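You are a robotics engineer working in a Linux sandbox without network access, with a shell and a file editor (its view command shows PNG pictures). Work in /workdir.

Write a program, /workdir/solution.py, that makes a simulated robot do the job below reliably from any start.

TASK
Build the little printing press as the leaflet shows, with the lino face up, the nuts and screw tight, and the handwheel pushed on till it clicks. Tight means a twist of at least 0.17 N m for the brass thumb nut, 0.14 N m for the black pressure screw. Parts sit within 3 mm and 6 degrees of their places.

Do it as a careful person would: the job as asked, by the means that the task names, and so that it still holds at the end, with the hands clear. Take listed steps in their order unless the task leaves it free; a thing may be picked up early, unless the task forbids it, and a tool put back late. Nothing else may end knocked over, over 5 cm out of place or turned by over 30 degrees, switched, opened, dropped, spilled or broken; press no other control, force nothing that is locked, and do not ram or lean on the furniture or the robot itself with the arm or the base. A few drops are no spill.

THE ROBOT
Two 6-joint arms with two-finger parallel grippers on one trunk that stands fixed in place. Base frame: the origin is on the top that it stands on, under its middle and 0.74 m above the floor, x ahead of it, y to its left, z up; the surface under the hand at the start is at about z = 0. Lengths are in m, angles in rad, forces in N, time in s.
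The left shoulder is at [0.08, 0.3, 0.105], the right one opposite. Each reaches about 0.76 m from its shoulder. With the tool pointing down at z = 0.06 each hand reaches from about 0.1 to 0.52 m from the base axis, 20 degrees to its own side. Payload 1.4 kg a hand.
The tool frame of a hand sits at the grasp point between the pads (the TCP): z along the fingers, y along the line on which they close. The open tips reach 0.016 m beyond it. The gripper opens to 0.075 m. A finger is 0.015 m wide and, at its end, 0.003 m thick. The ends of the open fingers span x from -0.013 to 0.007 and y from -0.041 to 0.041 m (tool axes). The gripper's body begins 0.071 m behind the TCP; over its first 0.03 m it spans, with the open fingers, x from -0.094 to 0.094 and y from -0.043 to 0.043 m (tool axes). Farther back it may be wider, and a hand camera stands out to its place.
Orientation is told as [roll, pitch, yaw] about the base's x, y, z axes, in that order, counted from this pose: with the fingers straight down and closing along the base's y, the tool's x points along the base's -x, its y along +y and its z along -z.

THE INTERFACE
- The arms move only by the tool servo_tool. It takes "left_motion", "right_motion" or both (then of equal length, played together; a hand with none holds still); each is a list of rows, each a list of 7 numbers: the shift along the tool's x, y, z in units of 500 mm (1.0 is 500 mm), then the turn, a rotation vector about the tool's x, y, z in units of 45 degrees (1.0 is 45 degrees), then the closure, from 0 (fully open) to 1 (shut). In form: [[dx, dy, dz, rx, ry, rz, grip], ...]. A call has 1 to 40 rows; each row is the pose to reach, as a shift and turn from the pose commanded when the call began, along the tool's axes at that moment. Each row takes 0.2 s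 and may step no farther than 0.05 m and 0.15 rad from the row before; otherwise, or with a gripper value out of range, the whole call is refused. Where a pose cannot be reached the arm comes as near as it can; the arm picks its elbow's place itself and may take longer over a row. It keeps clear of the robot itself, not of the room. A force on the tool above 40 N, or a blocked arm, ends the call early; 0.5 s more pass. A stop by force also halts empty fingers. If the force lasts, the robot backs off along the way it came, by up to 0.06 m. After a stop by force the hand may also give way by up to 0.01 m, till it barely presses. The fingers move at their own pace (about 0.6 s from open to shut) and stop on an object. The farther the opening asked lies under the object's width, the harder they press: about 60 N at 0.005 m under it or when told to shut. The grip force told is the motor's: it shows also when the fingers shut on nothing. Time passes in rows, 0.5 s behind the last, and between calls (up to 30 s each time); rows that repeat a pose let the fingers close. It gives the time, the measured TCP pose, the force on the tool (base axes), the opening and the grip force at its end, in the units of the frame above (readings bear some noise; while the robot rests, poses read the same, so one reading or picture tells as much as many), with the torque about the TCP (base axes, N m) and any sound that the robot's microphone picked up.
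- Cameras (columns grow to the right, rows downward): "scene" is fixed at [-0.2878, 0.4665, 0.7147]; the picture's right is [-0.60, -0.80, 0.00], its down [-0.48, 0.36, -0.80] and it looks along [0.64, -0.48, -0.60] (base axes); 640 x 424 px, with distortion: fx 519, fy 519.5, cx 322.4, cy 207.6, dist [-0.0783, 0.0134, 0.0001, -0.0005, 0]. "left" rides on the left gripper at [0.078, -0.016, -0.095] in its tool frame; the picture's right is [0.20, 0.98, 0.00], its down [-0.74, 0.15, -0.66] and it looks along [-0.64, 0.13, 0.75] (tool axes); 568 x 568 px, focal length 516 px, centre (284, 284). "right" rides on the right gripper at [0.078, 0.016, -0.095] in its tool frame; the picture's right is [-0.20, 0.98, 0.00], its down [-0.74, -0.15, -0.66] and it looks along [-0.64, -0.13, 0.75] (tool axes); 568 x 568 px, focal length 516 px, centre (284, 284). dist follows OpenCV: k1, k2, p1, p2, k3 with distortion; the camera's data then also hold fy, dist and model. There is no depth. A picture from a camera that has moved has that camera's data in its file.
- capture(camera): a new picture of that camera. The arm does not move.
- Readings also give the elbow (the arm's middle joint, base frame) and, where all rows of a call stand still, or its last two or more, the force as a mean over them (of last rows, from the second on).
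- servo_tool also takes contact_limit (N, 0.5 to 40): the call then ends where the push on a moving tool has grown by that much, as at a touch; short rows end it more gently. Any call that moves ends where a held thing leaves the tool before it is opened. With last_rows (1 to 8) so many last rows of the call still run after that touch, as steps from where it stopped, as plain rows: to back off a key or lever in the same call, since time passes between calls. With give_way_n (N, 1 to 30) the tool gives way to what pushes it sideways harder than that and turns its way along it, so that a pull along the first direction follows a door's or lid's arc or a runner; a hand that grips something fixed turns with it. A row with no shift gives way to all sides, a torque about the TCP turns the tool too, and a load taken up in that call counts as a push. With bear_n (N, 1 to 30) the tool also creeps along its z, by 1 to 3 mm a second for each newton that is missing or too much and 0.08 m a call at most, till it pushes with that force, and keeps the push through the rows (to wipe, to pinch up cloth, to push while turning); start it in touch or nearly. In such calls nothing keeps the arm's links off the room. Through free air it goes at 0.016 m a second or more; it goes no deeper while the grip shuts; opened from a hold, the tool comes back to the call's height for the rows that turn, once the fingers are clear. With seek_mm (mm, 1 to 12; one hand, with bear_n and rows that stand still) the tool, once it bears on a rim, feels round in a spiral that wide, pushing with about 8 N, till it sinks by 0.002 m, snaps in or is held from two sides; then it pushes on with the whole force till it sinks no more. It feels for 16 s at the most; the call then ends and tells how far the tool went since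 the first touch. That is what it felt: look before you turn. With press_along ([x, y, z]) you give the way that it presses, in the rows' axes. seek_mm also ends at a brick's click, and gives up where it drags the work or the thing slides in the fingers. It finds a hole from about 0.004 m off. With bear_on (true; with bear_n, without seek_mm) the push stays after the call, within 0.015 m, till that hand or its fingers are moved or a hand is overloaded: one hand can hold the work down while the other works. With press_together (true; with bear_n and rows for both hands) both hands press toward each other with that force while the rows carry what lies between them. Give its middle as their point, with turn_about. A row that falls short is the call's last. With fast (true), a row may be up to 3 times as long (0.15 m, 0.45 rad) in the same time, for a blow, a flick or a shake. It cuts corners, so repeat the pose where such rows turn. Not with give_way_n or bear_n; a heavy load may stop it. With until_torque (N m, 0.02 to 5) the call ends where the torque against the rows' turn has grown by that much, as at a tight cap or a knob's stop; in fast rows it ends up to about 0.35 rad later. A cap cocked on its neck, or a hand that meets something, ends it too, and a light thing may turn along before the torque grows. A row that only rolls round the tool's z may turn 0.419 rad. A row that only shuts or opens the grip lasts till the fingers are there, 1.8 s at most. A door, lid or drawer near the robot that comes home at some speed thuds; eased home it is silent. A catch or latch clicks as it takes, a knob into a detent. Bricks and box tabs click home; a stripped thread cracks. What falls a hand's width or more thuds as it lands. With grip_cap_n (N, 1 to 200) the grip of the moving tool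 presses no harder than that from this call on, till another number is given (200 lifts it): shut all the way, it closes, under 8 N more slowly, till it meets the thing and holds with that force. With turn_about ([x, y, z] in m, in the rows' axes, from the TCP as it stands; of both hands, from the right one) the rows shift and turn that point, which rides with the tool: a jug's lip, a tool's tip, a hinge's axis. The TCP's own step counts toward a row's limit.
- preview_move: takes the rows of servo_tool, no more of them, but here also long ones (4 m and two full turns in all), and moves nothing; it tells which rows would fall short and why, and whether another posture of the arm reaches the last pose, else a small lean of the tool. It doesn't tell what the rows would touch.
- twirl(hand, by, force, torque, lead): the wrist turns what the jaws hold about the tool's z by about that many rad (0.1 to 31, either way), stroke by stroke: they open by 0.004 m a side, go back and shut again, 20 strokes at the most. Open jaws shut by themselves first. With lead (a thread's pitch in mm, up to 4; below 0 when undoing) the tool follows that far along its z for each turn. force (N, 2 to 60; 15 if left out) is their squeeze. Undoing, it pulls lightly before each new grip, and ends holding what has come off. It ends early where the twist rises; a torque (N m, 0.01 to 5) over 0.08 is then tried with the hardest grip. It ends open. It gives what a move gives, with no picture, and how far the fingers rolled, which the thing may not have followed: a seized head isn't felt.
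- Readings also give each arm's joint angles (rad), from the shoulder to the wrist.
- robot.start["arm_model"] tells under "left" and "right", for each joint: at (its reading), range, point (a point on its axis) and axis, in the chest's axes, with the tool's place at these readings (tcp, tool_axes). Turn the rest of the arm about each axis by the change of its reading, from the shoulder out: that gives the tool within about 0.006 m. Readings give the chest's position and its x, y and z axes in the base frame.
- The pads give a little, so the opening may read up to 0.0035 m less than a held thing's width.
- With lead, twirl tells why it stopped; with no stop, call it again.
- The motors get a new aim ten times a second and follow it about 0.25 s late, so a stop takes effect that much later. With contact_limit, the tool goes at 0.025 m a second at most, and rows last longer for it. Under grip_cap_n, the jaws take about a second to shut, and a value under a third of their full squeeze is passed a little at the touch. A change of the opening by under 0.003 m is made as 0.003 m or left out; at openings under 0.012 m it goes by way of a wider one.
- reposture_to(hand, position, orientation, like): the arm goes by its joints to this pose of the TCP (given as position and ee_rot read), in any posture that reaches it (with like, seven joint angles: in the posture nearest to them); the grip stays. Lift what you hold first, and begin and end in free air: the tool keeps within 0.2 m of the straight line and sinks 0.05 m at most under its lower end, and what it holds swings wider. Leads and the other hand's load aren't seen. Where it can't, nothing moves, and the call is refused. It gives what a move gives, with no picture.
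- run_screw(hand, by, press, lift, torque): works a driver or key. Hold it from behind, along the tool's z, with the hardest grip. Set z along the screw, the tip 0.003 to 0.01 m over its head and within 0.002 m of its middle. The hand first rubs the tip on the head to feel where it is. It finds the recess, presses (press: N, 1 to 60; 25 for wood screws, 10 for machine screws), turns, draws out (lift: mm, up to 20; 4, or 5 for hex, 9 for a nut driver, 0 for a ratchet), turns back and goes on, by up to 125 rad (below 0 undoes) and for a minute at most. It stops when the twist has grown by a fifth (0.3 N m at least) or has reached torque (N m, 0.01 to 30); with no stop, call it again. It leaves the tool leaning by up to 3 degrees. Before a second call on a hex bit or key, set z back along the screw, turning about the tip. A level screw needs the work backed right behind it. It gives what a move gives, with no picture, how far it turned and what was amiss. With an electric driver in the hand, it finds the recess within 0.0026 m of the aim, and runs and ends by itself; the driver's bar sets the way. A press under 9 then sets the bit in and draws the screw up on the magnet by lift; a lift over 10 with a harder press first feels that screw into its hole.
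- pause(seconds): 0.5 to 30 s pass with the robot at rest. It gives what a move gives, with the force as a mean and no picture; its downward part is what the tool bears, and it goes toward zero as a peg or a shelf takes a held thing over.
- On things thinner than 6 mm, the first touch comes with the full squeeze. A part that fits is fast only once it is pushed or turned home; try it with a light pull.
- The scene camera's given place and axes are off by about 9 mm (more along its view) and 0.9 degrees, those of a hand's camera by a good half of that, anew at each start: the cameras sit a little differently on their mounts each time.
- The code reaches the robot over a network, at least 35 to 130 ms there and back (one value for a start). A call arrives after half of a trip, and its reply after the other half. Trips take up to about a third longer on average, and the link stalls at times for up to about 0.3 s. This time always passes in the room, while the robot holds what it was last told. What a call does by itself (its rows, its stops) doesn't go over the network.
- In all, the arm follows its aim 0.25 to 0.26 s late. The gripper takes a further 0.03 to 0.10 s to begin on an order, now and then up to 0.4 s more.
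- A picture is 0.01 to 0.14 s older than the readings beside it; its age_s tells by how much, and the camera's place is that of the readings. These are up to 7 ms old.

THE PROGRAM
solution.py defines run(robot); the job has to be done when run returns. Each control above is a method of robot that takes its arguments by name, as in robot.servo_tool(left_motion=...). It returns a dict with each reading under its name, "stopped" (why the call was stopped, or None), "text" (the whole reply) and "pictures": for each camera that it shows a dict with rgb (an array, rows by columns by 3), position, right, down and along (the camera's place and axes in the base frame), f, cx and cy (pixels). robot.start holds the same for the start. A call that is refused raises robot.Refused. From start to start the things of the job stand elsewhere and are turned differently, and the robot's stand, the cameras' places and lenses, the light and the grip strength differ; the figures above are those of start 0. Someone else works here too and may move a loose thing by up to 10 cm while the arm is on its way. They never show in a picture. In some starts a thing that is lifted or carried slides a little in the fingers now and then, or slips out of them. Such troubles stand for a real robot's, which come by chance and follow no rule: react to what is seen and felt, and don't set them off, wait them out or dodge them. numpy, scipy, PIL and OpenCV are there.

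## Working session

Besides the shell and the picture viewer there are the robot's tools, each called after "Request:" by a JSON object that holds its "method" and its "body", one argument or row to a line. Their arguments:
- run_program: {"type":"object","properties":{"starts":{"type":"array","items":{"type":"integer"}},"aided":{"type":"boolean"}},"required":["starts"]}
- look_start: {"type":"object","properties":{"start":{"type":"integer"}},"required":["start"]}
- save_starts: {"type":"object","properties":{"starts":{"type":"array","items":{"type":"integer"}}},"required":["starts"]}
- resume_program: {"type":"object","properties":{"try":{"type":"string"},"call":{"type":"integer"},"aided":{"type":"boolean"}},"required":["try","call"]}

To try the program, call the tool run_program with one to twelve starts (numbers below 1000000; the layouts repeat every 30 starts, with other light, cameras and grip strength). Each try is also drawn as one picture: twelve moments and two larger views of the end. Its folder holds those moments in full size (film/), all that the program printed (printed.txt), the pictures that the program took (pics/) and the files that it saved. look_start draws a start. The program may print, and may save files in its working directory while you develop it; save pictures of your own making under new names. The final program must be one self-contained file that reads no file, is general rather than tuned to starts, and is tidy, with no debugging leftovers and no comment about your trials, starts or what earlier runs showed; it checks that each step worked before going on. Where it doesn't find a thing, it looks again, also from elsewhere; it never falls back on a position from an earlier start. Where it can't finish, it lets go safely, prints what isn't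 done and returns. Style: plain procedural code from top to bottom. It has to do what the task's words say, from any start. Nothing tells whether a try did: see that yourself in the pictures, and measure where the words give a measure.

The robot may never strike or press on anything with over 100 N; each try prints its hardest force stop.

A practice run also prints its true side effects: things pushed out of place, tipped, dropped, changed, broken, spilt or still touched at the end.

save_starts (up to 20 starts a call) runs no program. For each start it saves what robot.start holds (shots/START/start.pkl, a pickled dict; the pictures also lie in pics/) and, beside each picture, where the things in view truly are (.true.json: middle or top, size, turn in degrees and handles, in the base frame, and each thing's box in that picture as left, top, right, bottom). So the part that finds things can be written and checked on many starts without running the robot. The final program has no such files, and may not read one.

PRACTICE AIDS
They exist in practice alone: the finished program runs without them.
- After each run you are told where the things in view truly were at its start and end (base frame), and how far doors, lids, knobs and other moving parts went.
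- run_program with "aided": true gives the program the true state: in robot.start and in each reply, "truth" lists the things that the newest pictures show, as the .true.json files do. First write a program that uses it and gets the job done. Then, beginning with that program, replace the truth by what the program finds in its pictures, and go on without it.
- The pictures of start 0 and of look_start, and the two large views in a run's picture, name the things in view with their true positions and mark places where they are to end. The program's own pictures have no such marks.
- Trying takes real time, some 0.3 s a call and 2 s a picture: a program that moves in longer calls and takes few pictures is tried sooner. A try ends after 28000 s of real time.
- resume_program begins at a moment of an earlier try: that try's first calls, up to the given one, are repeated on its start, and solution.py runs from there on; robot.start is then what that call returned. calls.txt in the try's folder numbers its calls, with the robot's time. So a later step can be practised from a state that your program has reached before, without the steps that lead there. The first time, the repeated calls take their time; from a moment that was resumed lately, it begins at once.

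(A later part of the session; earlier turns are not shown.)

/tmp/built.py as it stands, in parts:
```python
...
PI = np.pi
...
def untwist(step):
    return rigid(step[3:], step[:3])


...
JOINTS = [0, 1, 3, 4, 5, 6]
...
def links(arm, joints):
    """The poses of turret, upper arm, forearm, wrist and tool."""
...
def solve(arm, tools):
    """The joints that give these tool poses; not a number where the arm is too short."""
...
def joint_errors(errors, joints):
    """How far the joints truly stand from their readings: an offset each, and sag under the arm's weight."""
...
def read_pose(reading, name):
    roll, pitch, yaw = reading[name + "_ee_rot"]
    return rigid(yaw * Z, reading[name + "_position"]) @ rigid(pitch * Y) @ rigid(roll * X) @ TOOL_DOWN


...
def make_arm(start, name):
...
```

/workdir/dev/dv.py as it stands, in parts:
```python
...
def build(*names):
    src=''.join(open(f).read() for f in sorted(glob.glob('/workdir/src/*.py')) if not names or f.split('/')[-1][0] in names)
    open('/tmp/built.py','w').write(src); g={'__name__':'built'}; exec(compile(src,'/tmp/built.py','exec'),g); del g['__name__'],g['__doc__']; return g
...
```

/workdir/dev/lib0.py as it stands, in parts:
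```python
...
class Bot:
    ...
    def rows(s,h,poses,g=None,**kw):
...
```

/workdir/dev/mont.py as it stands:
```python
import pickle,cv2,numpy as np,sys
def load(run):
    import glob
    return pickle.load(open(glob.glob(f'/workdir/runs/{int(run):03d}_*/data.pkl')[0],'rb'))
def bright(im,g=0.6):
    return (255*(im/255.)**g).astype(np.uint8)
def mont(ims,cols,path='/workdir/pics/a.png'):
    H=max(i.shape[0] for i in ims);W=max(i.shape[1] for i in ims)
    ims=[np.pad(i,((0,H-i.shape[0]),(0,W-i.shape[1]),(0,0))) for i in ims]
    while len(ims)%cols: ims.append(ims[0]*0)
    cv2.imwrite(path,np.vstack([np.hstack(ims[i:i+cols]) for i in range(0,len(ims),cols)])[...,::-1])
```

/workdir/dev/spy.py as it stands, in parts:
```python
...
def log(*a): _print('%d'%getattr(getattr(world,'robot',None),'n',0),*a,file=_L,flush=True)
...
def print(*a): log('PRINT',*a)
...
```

```bash
cd /workdir/runs/019_start24; ls | head -20; ls o | wc -l; cut -c1-200 log.txt | head -120
```

```text
calls.pkl
calls.txt
ck_cal.pkl
ck_survey.pkl
film
film.png
log.txt
o
pics
printed.txt
solution.py
v
112
31 checkpoint cal
62 checkpoint survey
62 bed 1.53 [  9.9 303.9  16.2]
62 screw 1.39 [-71.5 174.3  13.8]
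62 bridge 1.25 [  75.6 -180.3   33.5]
62 steel roller 1.34 [-123.3 -208.7   17.9]
62 rubber roller 1.43 [ -32.  -195.5   16.1]
62 lino 1.18 [ 59.  289.9  29.7]
62 lino 1.17 [-39.2 292.5  26.4]
62 bridge 1.54 [  89.9 -177.9   13.8]
62 nut 1.21 [-78.3  25.7  22.1]
62 yoke 1.46 [ 18.1 166.8  10.5]
62 block 1.32 [125.7 210.    7.6]
62 yoke 1.16 [-157.4  332.    -2.1]
62 lino 1.48 [-122.8  330.2    9. ]
62 lino 1.14 [-308.4  248.3   22.7]
62 yoke 1.20 [-152.2 -179.8   30.6]
62 handwheel 1.35 [ -57.2 -313.1   31.4]
62 nut 1.35 [   6.5 -351.7   12.3]
62 nut 1.36 [  85.3 -382.1    8.7]
62 bearing 1.33 [-103.6   93.3   17.9]
62 block 1.33 [127.3 141.8   8.1]
62 rubber roller 1.28 [ -54.4 -176.2   36. ]
62 bearing 1.41 [-169.6    9.    19.7]
62 block 1.13 [-303.6 -156.1   32.3]
65 examine bearing 1.45 0.99/1.00/0.99 [-168.6   12.5   -0.1    0.4    0.1  141.7]
65 plan bearing left cost 3.4 w 18 [  2.2  -0.   29.5 163.1   0.  -76.1] 0
67 fingers 30 -> 30.2
71 refit True 0.92/0.78/0.93 [-169.9    9.8    1.7    0.3    0.3  142.4]
74 refit True 0.87/1.00/0.97 [-168.9    8.6    1.1    0.1    0.4  141.5]
80 advance short 1.1 F [-0.2  1.   0.2]
81 fingers 0 -> 17.5
83 held 0.93 [   1.8    0.    30.8 -163.3   -0.5   75.3]
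92 held 0.94 [   1.9    0.    30.8 -163.6   -0.5   74.9]
92 measure 0.95/0.77:0.86 0.92/0.37:0.88 [ -0.8  38.7 151.3   1.1   0.1 179.6] grasp [ 2.5  0.1 30.9]
96 held 0.96 [   2.1    0.    30.8 -163.5   -0.4   75.3]
96 measure 0.94/0.77:0.93 0.97/0.55:0.90 [   0.1   41.1  152.3   -0.3   -0.5 -179.6] grasp [ 2.5  0.1 30.9]
99 held 0.95 [   2.1    0.    30.8 -163.5   -0.4   75.3]
99 measure 0.95/0.75:0.85 0.97/0.50:0.88 [  0.2  41.9 124.5   0.2  -0.2 179.9] grasp [ 2.4  0.1 30.9]
104 held 0.97 [  2.    0.   30.8 163.5   0.4 -75.2]
104 measure 0.96/0.75:0.83 0.98/0.51:0.88 [  0.6  41.1 126.   -0.1   0.2 179.9] grasp [ 2.5  0.2 30.9]
114 advance short 3.3 F [-0.3  1.1 -0.3]
117 held 0.96 [  2.1   0.1  30.8 163.4   0.3 -75.4]
117 measure 0.94/0.75:0.86 0.99/0.51:0.86 [   0.1   41.1  124.    -0.4    0.  -179.9] grasp [ 2.6  0.2 30.9]
120 advance short 62.9 F [ 0.   1.7 -0.1]
124 held 0.96 [  2.1   0.1  30.8 163.4   0.4 -75.2]
124 measure 0.96/0.75:0.83 0.90/0.48:0.85 [ -0.6  41.2 124.6  -0.2  -0.1 179.6] grasp [ 2.4  0.1 30.9]
128 held 0.96 [  2.1   0.1  30.8 163.3   0.4 -75.3]
128 measure 0.95/0.75:0.85 0.96/0.47:0.89 [   0.1   40.5  125.3   -0.1   -0.2 -179.7] grasp [ 2.5  0.2 30.9]
134 advance short 38.8 F [-0.8 -0.2  0.6]
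139 held 0.96 [  2.1   0.1  30.7 163.1   0.4 -75.6]
139 measure 0.96/0.75:0.83 0.99/0.53:0.85 [   0.1   41.4  124.1   -0.7    0.2 -179.9] grasp [ 2.6  0.2 30.9]
143 advance short 52.7 F [-2.2  5.5 -2.7]
148 held 0.96 [  2.1   0.1  30.7 163.    0.4 -75.9]
148 measure 0.96/0.75:0.79 0.98/0.46:0.83 [  0.5  40.2 126.1  -0.5   0.7 180. ] grasp [ 2.4  0.1 30.8]
151 held 0.94 [  2.1   0.1  30.7 163.1   0.4 -75.6]
151 measure 0.95/0.75:0.81 0.98/0.47:0.87 [ -0.3  40.9 124.7  -0.   -0.2 180. ] grasp [ 2.4  0.1 30.8]
159 advance short 20.5 F [-1.6  3.4 -0.9]
164 held 0.96 [  2.1   0.1  30.7 162.9   0.4 -76. ]
164 measure 0.96/0.75:0.79 0.91/0.43:0.85 [ -0.5  40.1 125.9   0.1   0.2 179.8] grasp [ 2.4  0.1 30.7]
167 held 0.94 [  2.1   0.1  30.7 162.9   0.4 -76. ]
167 measure 0.94/0.75:0.85 0.98/0.45:0.88 [  -0.    41.4  124.9   -0.3   -0.1 -179.7] grasp [ 2.5  0.2 30.8]
168 advance short 83.4 F [-2.2  2.9 -3.5]
173 held 0.96 [  2.2   0.1  30.7 162.8   0.4 -76.1]
173 measure 0.95/0.75:0.84 0.97/0.46:0.87 [   0.6   40.7  125.1    0.2   -0.5 -179.7] grasp [ 2.5  0.2 30.8]
176 held 0.95 [  2.1   0.1  30.6 162.9   0.4 -75.9]
176 measure 0.96/0.75:0.83 0.98/0.47:0.87 [  0.2  40.7 125.1  -0.    0.1 179.8] grasp [ 2.5  0.2 30.7]
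177 PRINT the bearing does not go in
186 advance short 16.6 F [ 0.1 -4.5  0. ]
187 fingers 25 -> 24.7
192 examine bearing 1.38 0.92/1.00/0.98 [-140.2  -69.9   -0.1    0.1    0.4    0.3]
192 plan bearing right cost 3.3 w 18 [ -2.2   0.   29.5   0.  130.    0. ] 0
193 fingers 30 -> 30.0
197 refit True 0.92/0.78/0.88 [-139.8  -70.2    1.7   -0.1    0.1   -0.1]
199 refit True 0.90/1.00/0.97 [-140.   -69.5    1.5    0.     0.1   -0.1]
203 advance short 0.7 F [ 0.9 -2.2 -1.4]
204 fingers 0 -> 17.5
206 held 0.97 [ -2.2   0.1  30.3   0.4 130.5  -0.4]
214 held 0.91 [ -2.4   0.1  30.4   0.6 130.5  -0.5]
214 measure 0.92/0.77:0.90 0.94/0.53:0.88 [ -0.1  42.7 151.1   0.1   0.3   0.5] grasp [-2.3  0.1 30.4]
217 held 0.92 [ -2.4   0.2  30.4   0.5 130.5  -0.4]
217 measure 0.93/0.77:0.88 0.88/0.47:0.89 [  0.4  40.8 151.   -0.    0.   -0. ] grasp [-2.4  0.1 30.4]
221 held 0.93 [ -2.4   0.1  30.4   0.6 130.5  -0.4]
221 measure 0.93/0.75:0.87 0.94/0.43:0.89 [  0.   40.7 125.   -0.1   0.1  -0.1] grasp [-2.4  0.1 30.4]
222 advance short 82.1 F [ 0.1  0.7 -1.9]
225 held 0.94 [ -2.3   0.1  30.3   0.5 130.3  -0.4]
225 measure 0.94/0.75:0.88 0.92/0.44:0.89 [ -0.2  41.4 124.1  -0.1   0.2  -0. ] grasp [-2.4  0.1 30.4]
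226 advance short 83.3 F [-0.7  0.  -0.4]
229 held 0.91 [ -2.3   0.1  30.2   0.6 130.2  -0.4]
229 measure 0.91/0.75:0.83 0.97/0.42:0.90 [ -0.   40.9 124.7  -0.2   0.3   0.1] grasp [-2.5  0.1 30.3]
230 advance short 84.1 F [-3.  -5.6 -3.6]
235 held 0.93 [ -2.3   0.1  30.2   0.7 130.3  -0.4]
235 measure 0.92/0.75:0.86 0.92/0.43:0.92 [  0.8  42.1 126.    0.1  -0.6   0.2] grasp [-2.3  0.1 30.2]
240 held 0.88 [ -2.3   0.1  30.2   0.6 130.2  -0.3]
240 measure 0.87/0.75:0.85 0.90/0.42:0.88 [ -0.4  43.  125.7   0.4   0.2   0.2] grasp [-2.4  0.1 30.2]
245 held 0.92 [ -2.4   0.1  30.2   0.5 130.1  -0.3]
245 measure 0.92/0.75:0.86 0.94/0.43:0.89 [  0.8  40.7 123.4  -0.   -0.1  -0.3] grasp [-2.5  0.1 30.3]
248 held 0.88 [ -2.4   0.1  30.2   0.5 130.1  -0.4]
248 measure 0.89/0.75:0.87 0.92/0.43:0.89 [  0.4  41.8 124.3   0.2   0.   -0.1] grasp [-2.5  0.1 30.3]
251 held 0.93 [ -2.3   0.1  30.2   0.5 130.1  -0.3]
251 measure 0.93/0.75:0.85 0.89/0.43:0.88 [ -0.1  40.6 125.1  -0.2  -0.2   0.1] grasp [-2.4  0.1 30.2]
254 advance short 62.3 F [0.8 1.6 0. ]
259 held 0.95 [ -2.4   0.1  30.2   0.4 130.   -0.3]
259 measure 0.95/0.75:0.82 0.97/0.43:0.90 [  1.   41.4 126.8   0.2  -0.2  -0.1] grasp [-2.4  0.1 30.3]
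263 held 0.93 [ -2.3   0.1  30.2   0.6 130.3  -0.3]
263 measure 0.92/0.75:0.82 0.90/0.43:0.90 [ -0.8  41.5 124.    0.    0.5   0.3] grasp [-2.5  0.1 30.3]
268 held 0.91 [ -2.4   0.1  30.2   0.4 130.1  -0.3]
268 measure 0.92/0.75:0.84 0.94/0.42:0.89 [  0.2  40.  124.2  -0.3   0.   -0.1] grasp [-2.5  0.1 30.3]
271 held 0.94 [ -2.4   0.1  30.2   0.4 130.1  -0.3]
271 measure 0.93/0.75:0.86 0.91/0.43:0.89 [  0.2  41.2 124.7  -0.   -0.2  -0. ] grasp [-2.4  0.1 30.3]
275 advance short 52.5 F [-0.4 -0.4 -0.6]
278 held 0.93 [ -2.4   0.1  30.2   0.5 130.2  -0.3]
278 measure 0.93/0.75:0.88 0.93/0.44:0.90 [ -0.7  41.4 124.6   0.1   0.1   0.1] grasp [-2.5  0.1 30.3]
283 held 0.94 [ -2.5   0.   30.4   0.4 130.1  -0.3]
283 measure 0.82/0.74:0.88 0.80/0.41:0.91 [  2.4  41.  125.8   0.   -0.4  -0.1] grasp [-2.5  0.  30.4]
288 held 0.87 [ -3.7  -0.3  31.3   0.5 129.7  -0.1]
288 measure 0.28/0.64:0.84 0.46/0.39:0.83 [  8.2  36.3 128.1  -0.6   0.6  -0.3] grasp [-3.4 -0.4 31.2]
293 register failed 0.32/0.39/0.64
293 held 0.51 [ -1.   -2.2  33.8   0.5 128.   -0.2]
293 measure 0.38/0.66:0.72 0.50/0.35:0.32 [ 57.5  15.5 158.   -2.4  -1.3  -2.3] grasp [ 1.4 -3.6 33.2]
```

```bash
cd /workdir/dev; export OMP_NUM_THREADS=1 OPENBLAS_NUM_THREADS=1; cat > m1.py <<'E'
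from dv import *
G=build('a','b','c','d');globals().update(G)
run=glob.glob('/workdir/runs/%s*'%sys.argv[1])[0];L=pickle.load(open(run+'/calls.pkl','rb'));st=pickle.load(open('/workdir/shots/%d/start.pkl'%(int(run.split('start')[-1])%30),'rb'))
A={h:make_arm(st,h) for h in('left','right')};C={h:read_pose(st,h) for h in A};np.set_printoptions(precision=1)
lo,hi=map(int,sys.argv[2:4]);t=0
for i,(name,kw,r) in enumerate(L,1):
    if name!='servo_tool': continue
    h='left' if 'left_motion' in kw else 'right';rows=np.array(kw[h+'_motion']);old=C[h];C[h]=C[h]@untwist(rows[-1,:6]*([.5]*3+[PI/4]*3));P=read_pose(r,h)
    if lo<=i<=hi:
        print(i,h[0],len(rows),'%.1fs'%(r['time']-t),'step',(C[h]-old)[:3,3]*1000,'err',(P-C[h])[:3,3]*1000,'dq',(solve(A[h],P)-solve(A[h],C[h]))*1000,'F',np.array(r[h+'_wrist_force']),*([solve(A[h],P)] if i==lo else []),'SHORT' if 'short' in r['text'] else '')
    t=r['time']
E
python m1.py 019 93 116;python m1.py 019 218 246; python m1.py 019 276 292
```

```text
93 l 13 4.0s step [0.6 2.5 0.1] err [-1.9  0.1 -5.2] dq [-1.7  5.9  5.7  5.1  4.6  0.8] F [ 0.7 -0.8 -1.1] [-0.9  0.2  1.5  0.8  1.  -0.7] 
94 l 13 3.1s step [-0.1 -0.1 -0.7] err [-2.  0. -5.] dq [-1.8  6.1  4.4  7.   4.7 -2.2] F [ 0.1 -0.1 -1.6] 
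97 l 16 4.2s step [ -0.1  -0.6 -27.6] err [-2.4  0.4 -5.1] dq [-1.5  5.8  4.   8.8  5.9 -2. ] F [ 0.  -0.2 -1.6] 
100 l 13 3.5s step [-0.3 -0.8  0.1] err [-1.7  0.9 -4.9] dq [-0.1  7.6  1.1 10.9  4.  -1.9] F [ 0.8 -1.5  0.8] 
101 l 13 3.2s step [-0.5 -0.4 -0.2] err [-2.6  1.3 -6.4] dq [-1.4  5.3  9.3  6.9  3.4 -4.1] F [-1.9  2.9 -2.2] 
102 l 13 3.2s step [ 0.6 -0.3  1.2] err [-2.3  1.  -4.7] dq [-1.5  4.4  5.   8.4  3.2 -0.9] F [-0.6  0.8 -1.1] 
105 l 14 3.7s step [-0.  -0.1 -9.1] err [-1.9  1.2 -3.8] dq [-0.   3.4  3.   9.2  5.4  2.6] F [-0.1  0.5 -0.6] 
106 l 14 3.4s step [-0.  -0.1 -9.1] err [-2.7  1.4 -5.2] dq [-0.6  3.4  7.2  8.3  6.7 -1. ] F [-0.6 -0.6 -1.3] 
107 l 14 3.4s step [-0.  -0.1 -9.1] err [-3.   0.8 -4.3] dq [-2.7  2.2  6.7  7.5  4.3 -3. ] F [-1.1  0.6 -0.7] 
108 l 14 3.3s step [-0.  -0.1 -9.1] err [-3.1  0.7 -3.8] dq [-2.4  0.7  6.8  6.9  6.1 -1.7] F [ 0.9 -0.3  0.3] 
109 l 14 3.4s step [-0.  -0.1 -9.1] err [-2.5  1.5 -3.7] dq [-0.   1.5  4.8  9.5  6.1 -1.7] F [-0.1 -1.6 -0.3] 
110 l 14 3.3s step [-0.  -0.1 -9.1] err [-2.8  1.3 -4.4] dq [-1.2  3.6  4.6  9.2  5.8  0.5] F [-0.3  1.  -1.1] 
111 l 14 3.4s step [-0.  -0.1 -9.1] err [-2.4  1.6 -3.6] dq [-1.2  3.4  2.4 11.7  2.3 -2.3] F [ 0.5 -2.2 -0.7] 
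112 l 14 3.3s step [-0.  -0.1 -9.1] err [-3.1  0.3 -3.3] dq [-3.3  5.2 -2.2 15.7  5.6  0.1] F [-1.7  2.  -0.5] 
113 l 14 3.4s step [-0.  -0.1 -9.1] err [-3.1  1.1 -3.9] dq [-1.5  0.9  7.3  5.4  7.3  0.8] F [ 0.1  0.3 -0.2] 
114 l 14 3.4s step [-0.  -0.1 -9.1] err [-3.2  1.1 -1.6] dq [-2.5 -1.3  0.5 15.6  4.2 -2. ] F [-0.3  1.1 -0.3] 
115 l 24 5.3s step [-0.3  1.  90.2] err [-2.1  0.9 -5.2] dq [-0.1  8.   0.8 12.9  6.1 -2.6] F [ 0.3  0.  -0.2] 
218 r 16 4.3s step [ -0.3   0.5 -26.5] err [-2.  -2.1 -5.8] dq [-1.7  3.4  9.4  6.3 -7.4 -2.6] F [ 1.3  0.8 -0.6] [0.9 0.3 1.5 0.8 2.2 0.8] 
219 r 13 3.1s step [-0.2  0.7 -0.2] err [-2.3 -1.9 -5.4] dq [-0.5  5.   5.1 11.8 -5.4  2.9] F [-0.4 -1.9 -2.1] 
222 r 14 3.9s step [ -0.    0.1 -10. ] err [-1.7 -1.8 -3.2] dq [-0.5  1.2  4.8  8.3 -3.4  0.9] F [ 0.1  0.7 -1.9] 
223 r 14 3.3s step [-0.1  0.2  9.7] err [-2.  -1.6 -5.9] dq [-0.8  5.6  6.5  8.  -7.3 -2.4] F [2.2 4.8 1.8] 
226 r 14 3.9s step [ 0.   0.1 -9.9] err [-1.7 -0.5 -1.7] dq [ 1.1  0.9  1.   6.6 -4.4 -3.6] F [-0.7  0.  -0.4] 
227 r 14 3.3s step [ 0.1 -0.5 10.3] err [-2.5 -1.2 -5.9] dq [ 1.3  6.1  6.1  8.8 -4.8 -1.5] F [-0.8 -2.5 -2.2] 
230 r 14 3.9s step [ -0.    0.2 -10. ] err [-0.5 -0.2 -1.5] dq [ 0.3  1.   3.2 -0.9 -1.2 -2.3] F [-3.  -5.6 -3.6] 
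231 r 14 3.5s step [-0.2 -0.1  9.8] err [-2.5 -0.5 -7. ] dq [ 1.7  7.2  9.1  3.6 -6.8 -3. ] F [4.  3.7 0.9] 
232 r 13 3.1s step [ 0.1 -0.6  0.9] err [-1.9 -2.  -6.1] dq [-1.9  6.2  5.5 11.  -7.8 -0.2] F [1.  2.7 0.1] 
233 r 13 3.2s step [-0.4  1.1 -0.5] err [-1.  -1.2 -4.9] dq [-2.3  4.3  6.4  2.7 -8.3 -4.9] F [2.  2.8 1. ] 
236 r 13 3.6s step [-0.3 -0.9 -1.1] err [-1.3 -2.  -4.6] dq [-2.7  6.1  0.7 13.3 -7.  -1.1] F [ 1.1  2.6 -0.2] 
237 r 13 3.1s step [ 0.1  0.6 -0.4] err [-2.2 -2.  -5.7] dq [-0.6  1.8 11.9  3.9 -5.5 -0.8] F [-0.7 -0.6 -1.9] 
238 r 13 3.2s step [0.7 0.1 0.8] err [-2.2 -0.4 -4.9] dq [ 0.6  2.4  8.8  1.8 -8.8 -2.5] F [-1.1 -1.6 -2.7] 
241 r 13 3.6s step [ 0.3 -1.5 -1. ] err [-3.  -0.8 -4.5] dq [ 1.9  1.8  7.   7.4 -8.1 -4.1] F [1.6 1.8 1.3] 
242 r 13 3.2s step [ 0.7  0.1 -0.4] err [-1.8 -1.5 -5.4] dq [-1.7  6.2  3.2 10.5 -9.1 -2.3] F [0.5 3.  0.7] 
243 r 13 3.1s step [-0.9  0.5  0.6] err [-1.5 -1.4 -6.3] dq [-0.9  6.3  8.3  3.9 -4.9 -0.6] F [ 1.2 -0.1 -1.3] 
246 r 13 3.8s step [-0.7  0.2  1. ] err [-1.4 -0.6 -6.2] dq [-0.5  6.6  8.   1.9 -5.9  2.5] F [ 0.9  1.9 -0.1] 
276 r 17 4.0s step [ 0.5 -0.2 39.7] err [-1.2 -1.  -5.8] dq [-1.6  6.9  5.8  4.4 -6.9 -0. ] F [2.2 4.3 1.2] [0.9 0.2 1.6 0.7 2.2 0.7] 
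279 r 13 3.6s step [ 1.3 -0.6  0.6] err [-2.6 -1.4 -6.9] dq [-0.   4.5 11.1  5.1 -8.4 -0.6] F [ 0.5  1.2 -0.8] 
280 r 13 3.2s step [1.1 0.3 0.9] err [-2.3 -1.2 -6.1] dq [ -0.7   5.9   5.9   8.9 -10.1  -2.4] F [ 0.3  0.7 -0.4] 
281 r 13 3.1s step [ 0.  -0.1 -0.4] err [-1.3 -1.  -6. ] dq [-1.8  5.3  8.4  2.1 -8.8 -1.9] F [ 1.   0.2 -0.6] 
284 r 13 3.6s step [ 2.9 -2.1  3.1] err [-2.9 -1.4 -6.6] dq [ 1.1  3.1 12.5  4.4 -6.8 -0.9] F [-1.1 -2.9 -2.4] 
285 r 13 3.2s step [1.1 0.3 0.4] err [-1.4 -0.3 -4.3] dq [-0.5  4.1  5.   3.  -8.3 -2.9] F [1.1 1.3 0.6] 
286 r 14 3.4s step [-1.  -0.8 -1.8] err [-2.1 -0.7 -5.3] dq [ 0.1  5.4  5.   7.3 -8.2 -1.2] F [ 0.8 -0.1 -0.7] 
289 r 15 4.0s step [ 25.9 -10.4  26.4] err [-1.9 -1.1 -5.3] dq [-1.3  6.2  1.4 14.2 -8.4  2.9] F [1.2 1.2 0.3] 
290 r 20 4.6s step [-3.1  4.9 -3.2] err [-1.5 -1.4 -6.5] dq [-1.6  5.3  8.8  5.8 -6.2  1.5] F [ 0.5 -1.3 -2.4] 
291 r 20 4.5s step [ 0.1 -1.   1.5] err [-0.2 -0.8 -5.4] dq [-3.3  7.9  2.3  5.4 -7.8 -0.7] F [1.9 1.4 0.1] 
```

```bash
cd /workdir; cat dev/x1.py | cut -c1-240; ls runs/015_start3; cat runs/015_start3/printed.txt | cut -c1-200 | head -60; cd runs/019_start24; python - <<'E'
import os,glob,pickle
f=sorted(glob.glob('v/*.png'));t=[os.path.getmtime(x) for x in f];L=pickle.load(open('calls.pkl','rb'))
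T=[0]
for n,k,r in L: T.append(r.get('time',T[-1]))
print([(int(x[2:6]),round(a-t[0]),round(T[int(x[2:6])])) for x,a in list(zip(f,t))[::8]])
print(L[113][2]['text'][:900])
E
```

```text
def run(robot):
    import pickle,os
    world.robot=robot;world.arms=[make_arm(robot.start,h) for h in('left','right')];take(robot.start);LOG=[]
    a=world.arms[1];a.closure=0;a.droop=np.zeros(6);reset_aim(a);last={}
    def spy(**kw):
        last.update(robot.servo_tool(**kw));return last
    world.robot=Record(servo_tool=spy,reposture_to=robot.reposture_to)
    def log(tag): LOG.append((tag,a.aim.copy(),a.joints.copy(),np.array(last['right_joint angles'])[JOINTS]))
    def go(q,n,tag,hold=0,**kw):
        send(a,[a.aim+(q-a.aim)*min(k,n)/n for k in range(1,n+1+hold)],**kw);log(tag)
    q0=solve(a,rigid(-0.3*Y,(0.33,-0.33,0.16))@TOOL_DOWN);go(q0,6,'go')
    for j in (0,1,2,3):
        e=np.eye(6)[j];go(q0-0.03*e,2,'pre');go(q0,2,'pre')
        for k in range(1,21): go(q0+e*k*0.0015,1,'j%d'%j)
    rng=np.random.default_rng(0);T=links(a,q0)[-1]
    for n,hold in((1,0),(4,0),(4,3),(10,0)):
        for k in range(8):
            D=moved(rng.normal(size=3)*0.002*(k>3))@T
            go(solve(a,moved(0.03*Z)@D),2,'up');go(solve(a,D),n,'rep%d_%d'%(n,hold),hold)
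    for amps in (np.linspace(1.8,0.5,8),np.repeat(np.linspace(1.8,0.6,6),2),np.linspace(3,0.8,16)):
        for k in range(8):
            q=q0+rng.normal(size=6)*0.02;go(q,1,'near')
            sg=np.array([(-1)**(i//(2 if len(amps)==12 else 1)) for i in range(len(amps))])
            send(a,[q+s*m*PLAY*[1,1,-1,1,1,1] for s,m in zip(sg,amps)]+[q]);log('dither%d'%len(amps))
    pickle.dump(LOG,open('log.pkl','wb'))
calls.txt
film
film.png
pics
printed.txt
solution.py
Traceback (most recent call last):
  File "solution.py", line 1183, in run
    try: f(spy)
         ~^^^^^
  File "solution.py", line 1195, in explore
    begin(robot);print('frame',twist(world.frame.pose)*1000)
    ~~~~~^^^^^^^
  File "solution.py", line 1165, in begin
    find_frame()
    ~~~~~~~~~~^^
  File "solution.py", line 1095, in find_frame
    go_to_best(arm, joints, costs, lambda posture: 0)
    ~~~~~~~~~~^^^^^^^^^^^^^^^^^^^^^^^^^^^^^^^^^^^^^^^
  File "solution.py", line 988, in go_to_best
    raise Trouble("the %s arm finds no place to look from" % arm.name)
<run_path>.Trouble: the left arm finds no place to look from
Traceback (most recent call last):
  File "solution.py", line 1183, in run
    try: f(spy)
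         ~^^^^^
  File "solution.py", line 1195, in explore
    begin(robot);print('frame',twist(world.frame.pose)*1000)
    ~~~~~^^^^^^^
  File "solution.py", line 1165, in begin
    find_frame()
    ~~~~~~~~~~^^
  File "solution.py", line 1095, in find_frame
    go_to_best(arm, joints, costs, lambda posture: 0)
    ~~~~~~~~~~^^^^^^^^^^^^^^^^^^^^^^^^^^^^^^^^^^^^^^^
  File "solution.py", line 988, in go_to_best
    raise Trouble("the %s arm finds no place to look from" % arm.name)
<run_path>.Trouble: the left arm finds no place to look from

real 3 s cpu 1 s
[(3, 0, 7), (20, 36, 44), (40, 87, 98), (60, 156, 163), (95, 257, 254), (123, 396, 325), (150, 515, 392), (175, 623, 451), (216, 742, 548), (234, 802, 584), (250, 845, 611), (270, 913, 652), (292, 1000, 703), (339, 1150, 824), (354, 1190, 849), (374, 1254, 890), (396, 1335, 939), (419, 1426, 984)]
time: 302.4
left_position: [0.3825, 0.0151, 0.0711]
left_ee_rot: [-0.003, -0.848, -0.005]
left_wrist_force: [-0.3, 1.1, -0.3]
left_wrist_torque: [0.11, 0.07, 0.01]
left_gripper_width: 0.0175
left_grasp_force: 58.0
left_joint angles: [0.897, 0.243, 0.0, 1.92, 0.356, 2.19, 0.684]
left_elbow: [0.1118, 0.2349, 0.3609]
right_position: [0.3777, -0.1203, 0.2133]
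right_ee_rot: [-0.952, -0.602, 2.555]
right_wrist_force: [-0.2, 1.1, 0.5]
right_wrist_torque: [-0.05, 0.06, -0.02]
right_gripper_width: 0.0749
right_grasp_force: 0.0
right_joint angles: [0.216, -0.197, 0.0, 1.955, 0.744, 0.641, -1.693]
right_elbow: [0.0289, -0.3071, 0.364]
left joints allow a turn about the tool's z of: [2.793, -1.396]
chest position: [-0.0, -0.0001, 0.105]
chest axes: [[1.0, 0.0, 0.0], [0.0, 1.0, 0.0], [0.0, 0.0, 1.0]]
```

```bash
cd /workdir/dev; export OMP_NUM_THREADS=1 OPENBLAS_NUM_THREADS=1; cat > m2.py <<'E'
from dv import *
import re
G=build('a','b','c','d');globals().update(G)
run='/workdir/runs/019_start24';L=pickle.load(open(run+'/calls.pkl','rb'));st=pickle.load(open('/workdir/shots/24/start.pkl','rb'))
A={h:make_arm(st,h) for h in('left','right')};C={h:read_pose(st,h) for h in A};np.set_printoptions(precision=2)
M={}
for l in open(run+'/log.txt'):
    if ' measure' in l: M[int(l.split()[0])]=np.array(re.findall(r'\[(.*?)\]',l)[0].split(),float)
R={'left':[],'right':[]}
for i,(name,kw,r) in enumerate(L,1):
    if name=='servo_tool':
        h='left' if 'left_motion' in kw else 'right';rows=np.array(kw[h+'_motion']);C[h]=C[h]@untwist(rows[-1,:6]*([.5]*3+[PI/4]*3));last=r
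    if i in M and (98<i<177 or 220<i<279):
        h='left' if i<200 else 'right';q=np.array(last[h+'_joint angles'])[JOINTS]
        if h=='left': q[0]*=-1;q[4]=PI-q[4];q[5]*=-1
        R[h].append(np.r_[M[i][:3],read_pose(last,h)[:3,3]*1000,links(A[h],q)[-1][:3,3]*1000,C[h][:3,3]*1000,(q-solve(A[h],read_pose(last,h)))*1000,(q-solve(A[h],C[h]))*1000])
for h,v in R.items():
    v=np.array(v);print(h,len(v),'vision-pose',(v[:,:3]-v[:,3:6]).std(0),'vision-joints',(v[:,:3]-v[:,6:9]).std(0),'vision-cmd',(v[:,:3]-v[:,9:12]).std(0),'\n dq',v[:,12:18].mean(0),v[:,12:18].std(0),'q-cmd',v[:,18:].std(0))
LOG=pickle.load(open('/workdir/runs/014_start2/log.pkl','rb'));a=A['right']
for tag in sorted({l[0] for l in LOG}):
    if tag[0] in 'dr':
        e=np.array([l[3]-l[1] for l in LOG if l[0]==tag]);p=np.array([links(a,l[3])[-1][:3,3]-links(a,l[1])[-1][:3,3] for l in LOG if l[0]==tag]);print(tag,e.mean(0)*1000,e.std(0)*1000,p.std(0)*1000)
for j in range(4): print(j,np.array([(l[3]-l[1])[j] for l in LOG if l[0]=='j%d'%j]).round(4)*1000)
E
python m2.py
```

```text
left 12 vision-pose [0.27 0.24 0.14] vision-joints [0.34 0.25 0.28] vision-cmd [0.44 0.4  0.51] 
 dq [-0.52  0.27 -0.16  0.04 -0.13 -0.06] [0.6  0.84 1.51 1.45 0.89 0.88] q-cmd [0.74 1.41 1.76 2.2  1.73 1.84]
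right 13 vision-pose [0.31 0.32 0.19] vision-joints [0.47 0.56 0.32] vision-cmd [0.56 0.55 0.7 ] 
 dq [ 0.08 -0.64  0.63 -0.54 -0.01 -0.25] [1.09 0.82 1.54 1.71 1.4  1.06] q-cmd [1.45 2.27 1.95 1.76 1.53 1.64]
dither12 [-6.95  4.37  0.92  3.78 -2.72 -8.26] [1.6  1.93 2.36 1.46 1.69 1.41] [0.41 0.43 0.28]
dither16 [-6.93  2.1   3.78  1.98 -4.17 -8.67] [0.75 1.18 0.58 1.1  1.47 1.61] [0.26 0.17 0.37]
dither8 [-5.12  4.17  0.88  1.96 -2.76 -7.78] [2.35 1.76 1.67 1.95 1.94 3.43] [0.6  0.64 0.32]
rep10_0 [ -5.13  13.33 -11.12  14.32  -1.95  -6.19] [1.62 1.27 2.04 1.89 1.28 2.26] [0.24 0.37 0.41]
rep1_0 [ -6.24  16.67 -19.46  17.89  -1.36  -7.27] [1.59 2.56 3.7  3.01 1.11 2.41] [0.58 0.44 0.88]
rep4_0 [ -6.26  12.82 -13.65  16.22  -1.8   -7.71] [2.13 1.98 1.85 1.18 1.55 2.8 ] [0.47 0.43 0.32]
rep4_3 [ -5.82  12.21 -10.65  14.93  -1.6   -6.93] [1.41 1.08 2.59 1.18 1.52 2.32] [0.58 0.25 0.49]
0 [ -5.6  -3.1  -4.6  -6.1  -7.6  -6.1  -3.6  -4.1  -5.6  -5.1  -6.6  -8.1  -7.6  -7.1  -8.6 -10.1  -6.6  -7.1  -4.6  -6.1]
1 [-14.3  -6.8  -8.3  -8.8 -10.3 -11.8  -7.3  -5.8  -7.3  -8.8 -10.3  -8.8  -6.3  -7.8  -7.3  -7.8  -7.3  -8.8  -6.3  -7.8]
2 [-6.7 -4.2 -4.7 -6.2 -7.7 -2.2 -3.7 -5.2 -1.7 -3.2 -4.7 -6.2 -3.7 -5.2 -3.7 -5.2 -2.7 -4.2 -3.7 -5.2]
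3 [ -7.9  -9.4 -10.9  -3.4  -4.9  -5.4  -6.9  -8.4  -9.9  -2.4  -3.9  -5.4  -2.9  -3.4  -2.9  -4.4  -5.9  -7.4   2.1  -1.4]
```

```bash
cd /workdir/dev; export OMP_NUM_THREADS=1 OPENBLAS_NUM_THREADS=1; cat > m3.py <<'E'
from dv import *
G=build('a','b','c','d');globals().update(G);np.set_printoptions(precision=1)
for run in ['016_start20','016_start3','018_start12','018_start21','018_start17','018_start28']:
    st,L=pickle.load(open(f'/workdir/runs/{run}/calls.pkl','rb'));A={h:make_arm(st,h) for h in('left','right')};C={h:read_pose(st,h) for h in A};R={h:[] for h in A};prev={h:solve(A[h],C[h]) for h in A}
    for name,kw,r in L:
        if name!='servo_tool': continue
        h='left' if 'left_motion' in kw else 'right';rows=np.array(kw[h+'_motion']);Q=solve(A[h],np.array([C[h]]+[C[h]@untwist(x[:6]*([.5]*3+[PI/4]*3)) for x in rows]));C[h]=links(A[h],Q[-1])[-1]
        if len(Q)>4 and np.abs(Q[-1]-Q[-2]).max()<1e-6: R[h].append((Q[-1],Q[-1]-Q[-3],Q[-1]-Q[-5],solve(A[h],read_pose(r,h))-Q[-1]))
    for h in A:
        q,v,v2,e=map(np.array,zip(*R[h]));lev=joint_errors(np.r_[np.zeros(6),np.ones(6)],q);o=[]
        for j in range(6):
            m=np.abs(v[:,j])>0.008;B=np.c_[np.ones(m.sum()),-np.sign(v[m,j]),lev[m,j]];x=np.linalg.lstsq(B,e[m,j],rcond=None)[0]*1000;o.append('%5.1f %4.1f %4.0f (%.1f)'%(*x,(e[m,j]*1000-B@x).std()))
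        print(run[9:],h[0],len(q),' |'.join(o))
E
python m3.py
```

```text
Traceback (most recent call last):
  File "/workdir/dev/m3.py", line 4, in <module>
    st,L=pickle.load(open(f'/workdir/runs/{run}/calls.pkl','rb'));A={h:make_arm(st,h) for h in('left','right')};C={h:read_pose(st,h) for h in A};R={h:[] for h in A};prev={h:solve(A[h],C[h]) for h in A}
                     ~~~~^^^^^^^^^^^^^^^^^^^^^^^^^^^^^^^^^^^^^^^
FileNotFoundError: [Errno 2] No such file or directory: '/workdir/runs/016_start20/calls.pkl'
```

```bash
cd /workdir/dev; export OMP_NUM_THREADS=1 OPENBLAS_NUM_THREADS=1; sed -i "s/'016_start20','016_start3',//" m3.py; python m3.py
```

```text
12 l 16  -0.0  3.5    0 (3.6) |  8.5  6.3  -35 (3.4) |  7.6  9.8  -24 (5.3) |  1.4  9.8   17 (3.7) |  0.4  9.3   34 (3.9) |  0.2  7.5    0 (5.6)
12 r 24   0.7  6.1    0 (3.9) |  3.0  7.6   -9 (4.3) | 18.4  8.6  -66 (4.2) |  3.7  8.9  -16 (3.7) |  0.2  6.4   66 (4.7) |  1.0  7.4    0 (5.0)
21 l 14  -0.1  4.3    0 (3.4) | 11.4  6.5  -48 (4.5) |-10.6 14.4   40 (5.8) |  6.6 12.7  -61 (7.2) |  0.7  8.6   28 (4.5) |  2.5  8.2    0 (7.2)
21 r 24  -0.3  6.7    0 (5.9) |  1.4  5.0  -22 (3.7) | -8.9  7.3   34 (5.4) | -1.5  4.7   69 (3.8) | -1.7  4.5   78 (5.1) | -1.8  7.9    0 (7.1)
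17 l 21  -2.4  6.8    0 (7.6) |  6.6  4.9  -40 (7.0) |-20.6  8.9   58 (5.5) | 11.4 10.7  -91 (5.0) | -1.0  6.6   64 (4.5) |  0.6  8.8    0 (10.5)
17 r 17   0.3  5.5    0 (3.6) |  6.6  7.0  -36 (5.0) |  8.2 10.6  -17 (9.5) |  6.1  8.0  -83 (8.1) | -0.2  6.9   44 (2.2) | -0.3  7.6    0 (2.9)
28 l 20  -1.6  5.6    0 (2.4) | -0.7  9.8   -3 (3.5) |  0.4 10.2    5 (4.5) | -1.6  8.2   40 (4.4) |  0.7  7.6   61 (2.8) |  0.2  8.7    0 (3.4)
28 r 20  -2.7  4.1    0 (5.7) | -0.6  8.2  -10 (3.7) |  7.9 12.7  -16 (3.4) | -0.4  8.8    4 (4.9) | -2.4  8.5   -5 (4.0) | -2.1  5.3    0 (5.2)
```

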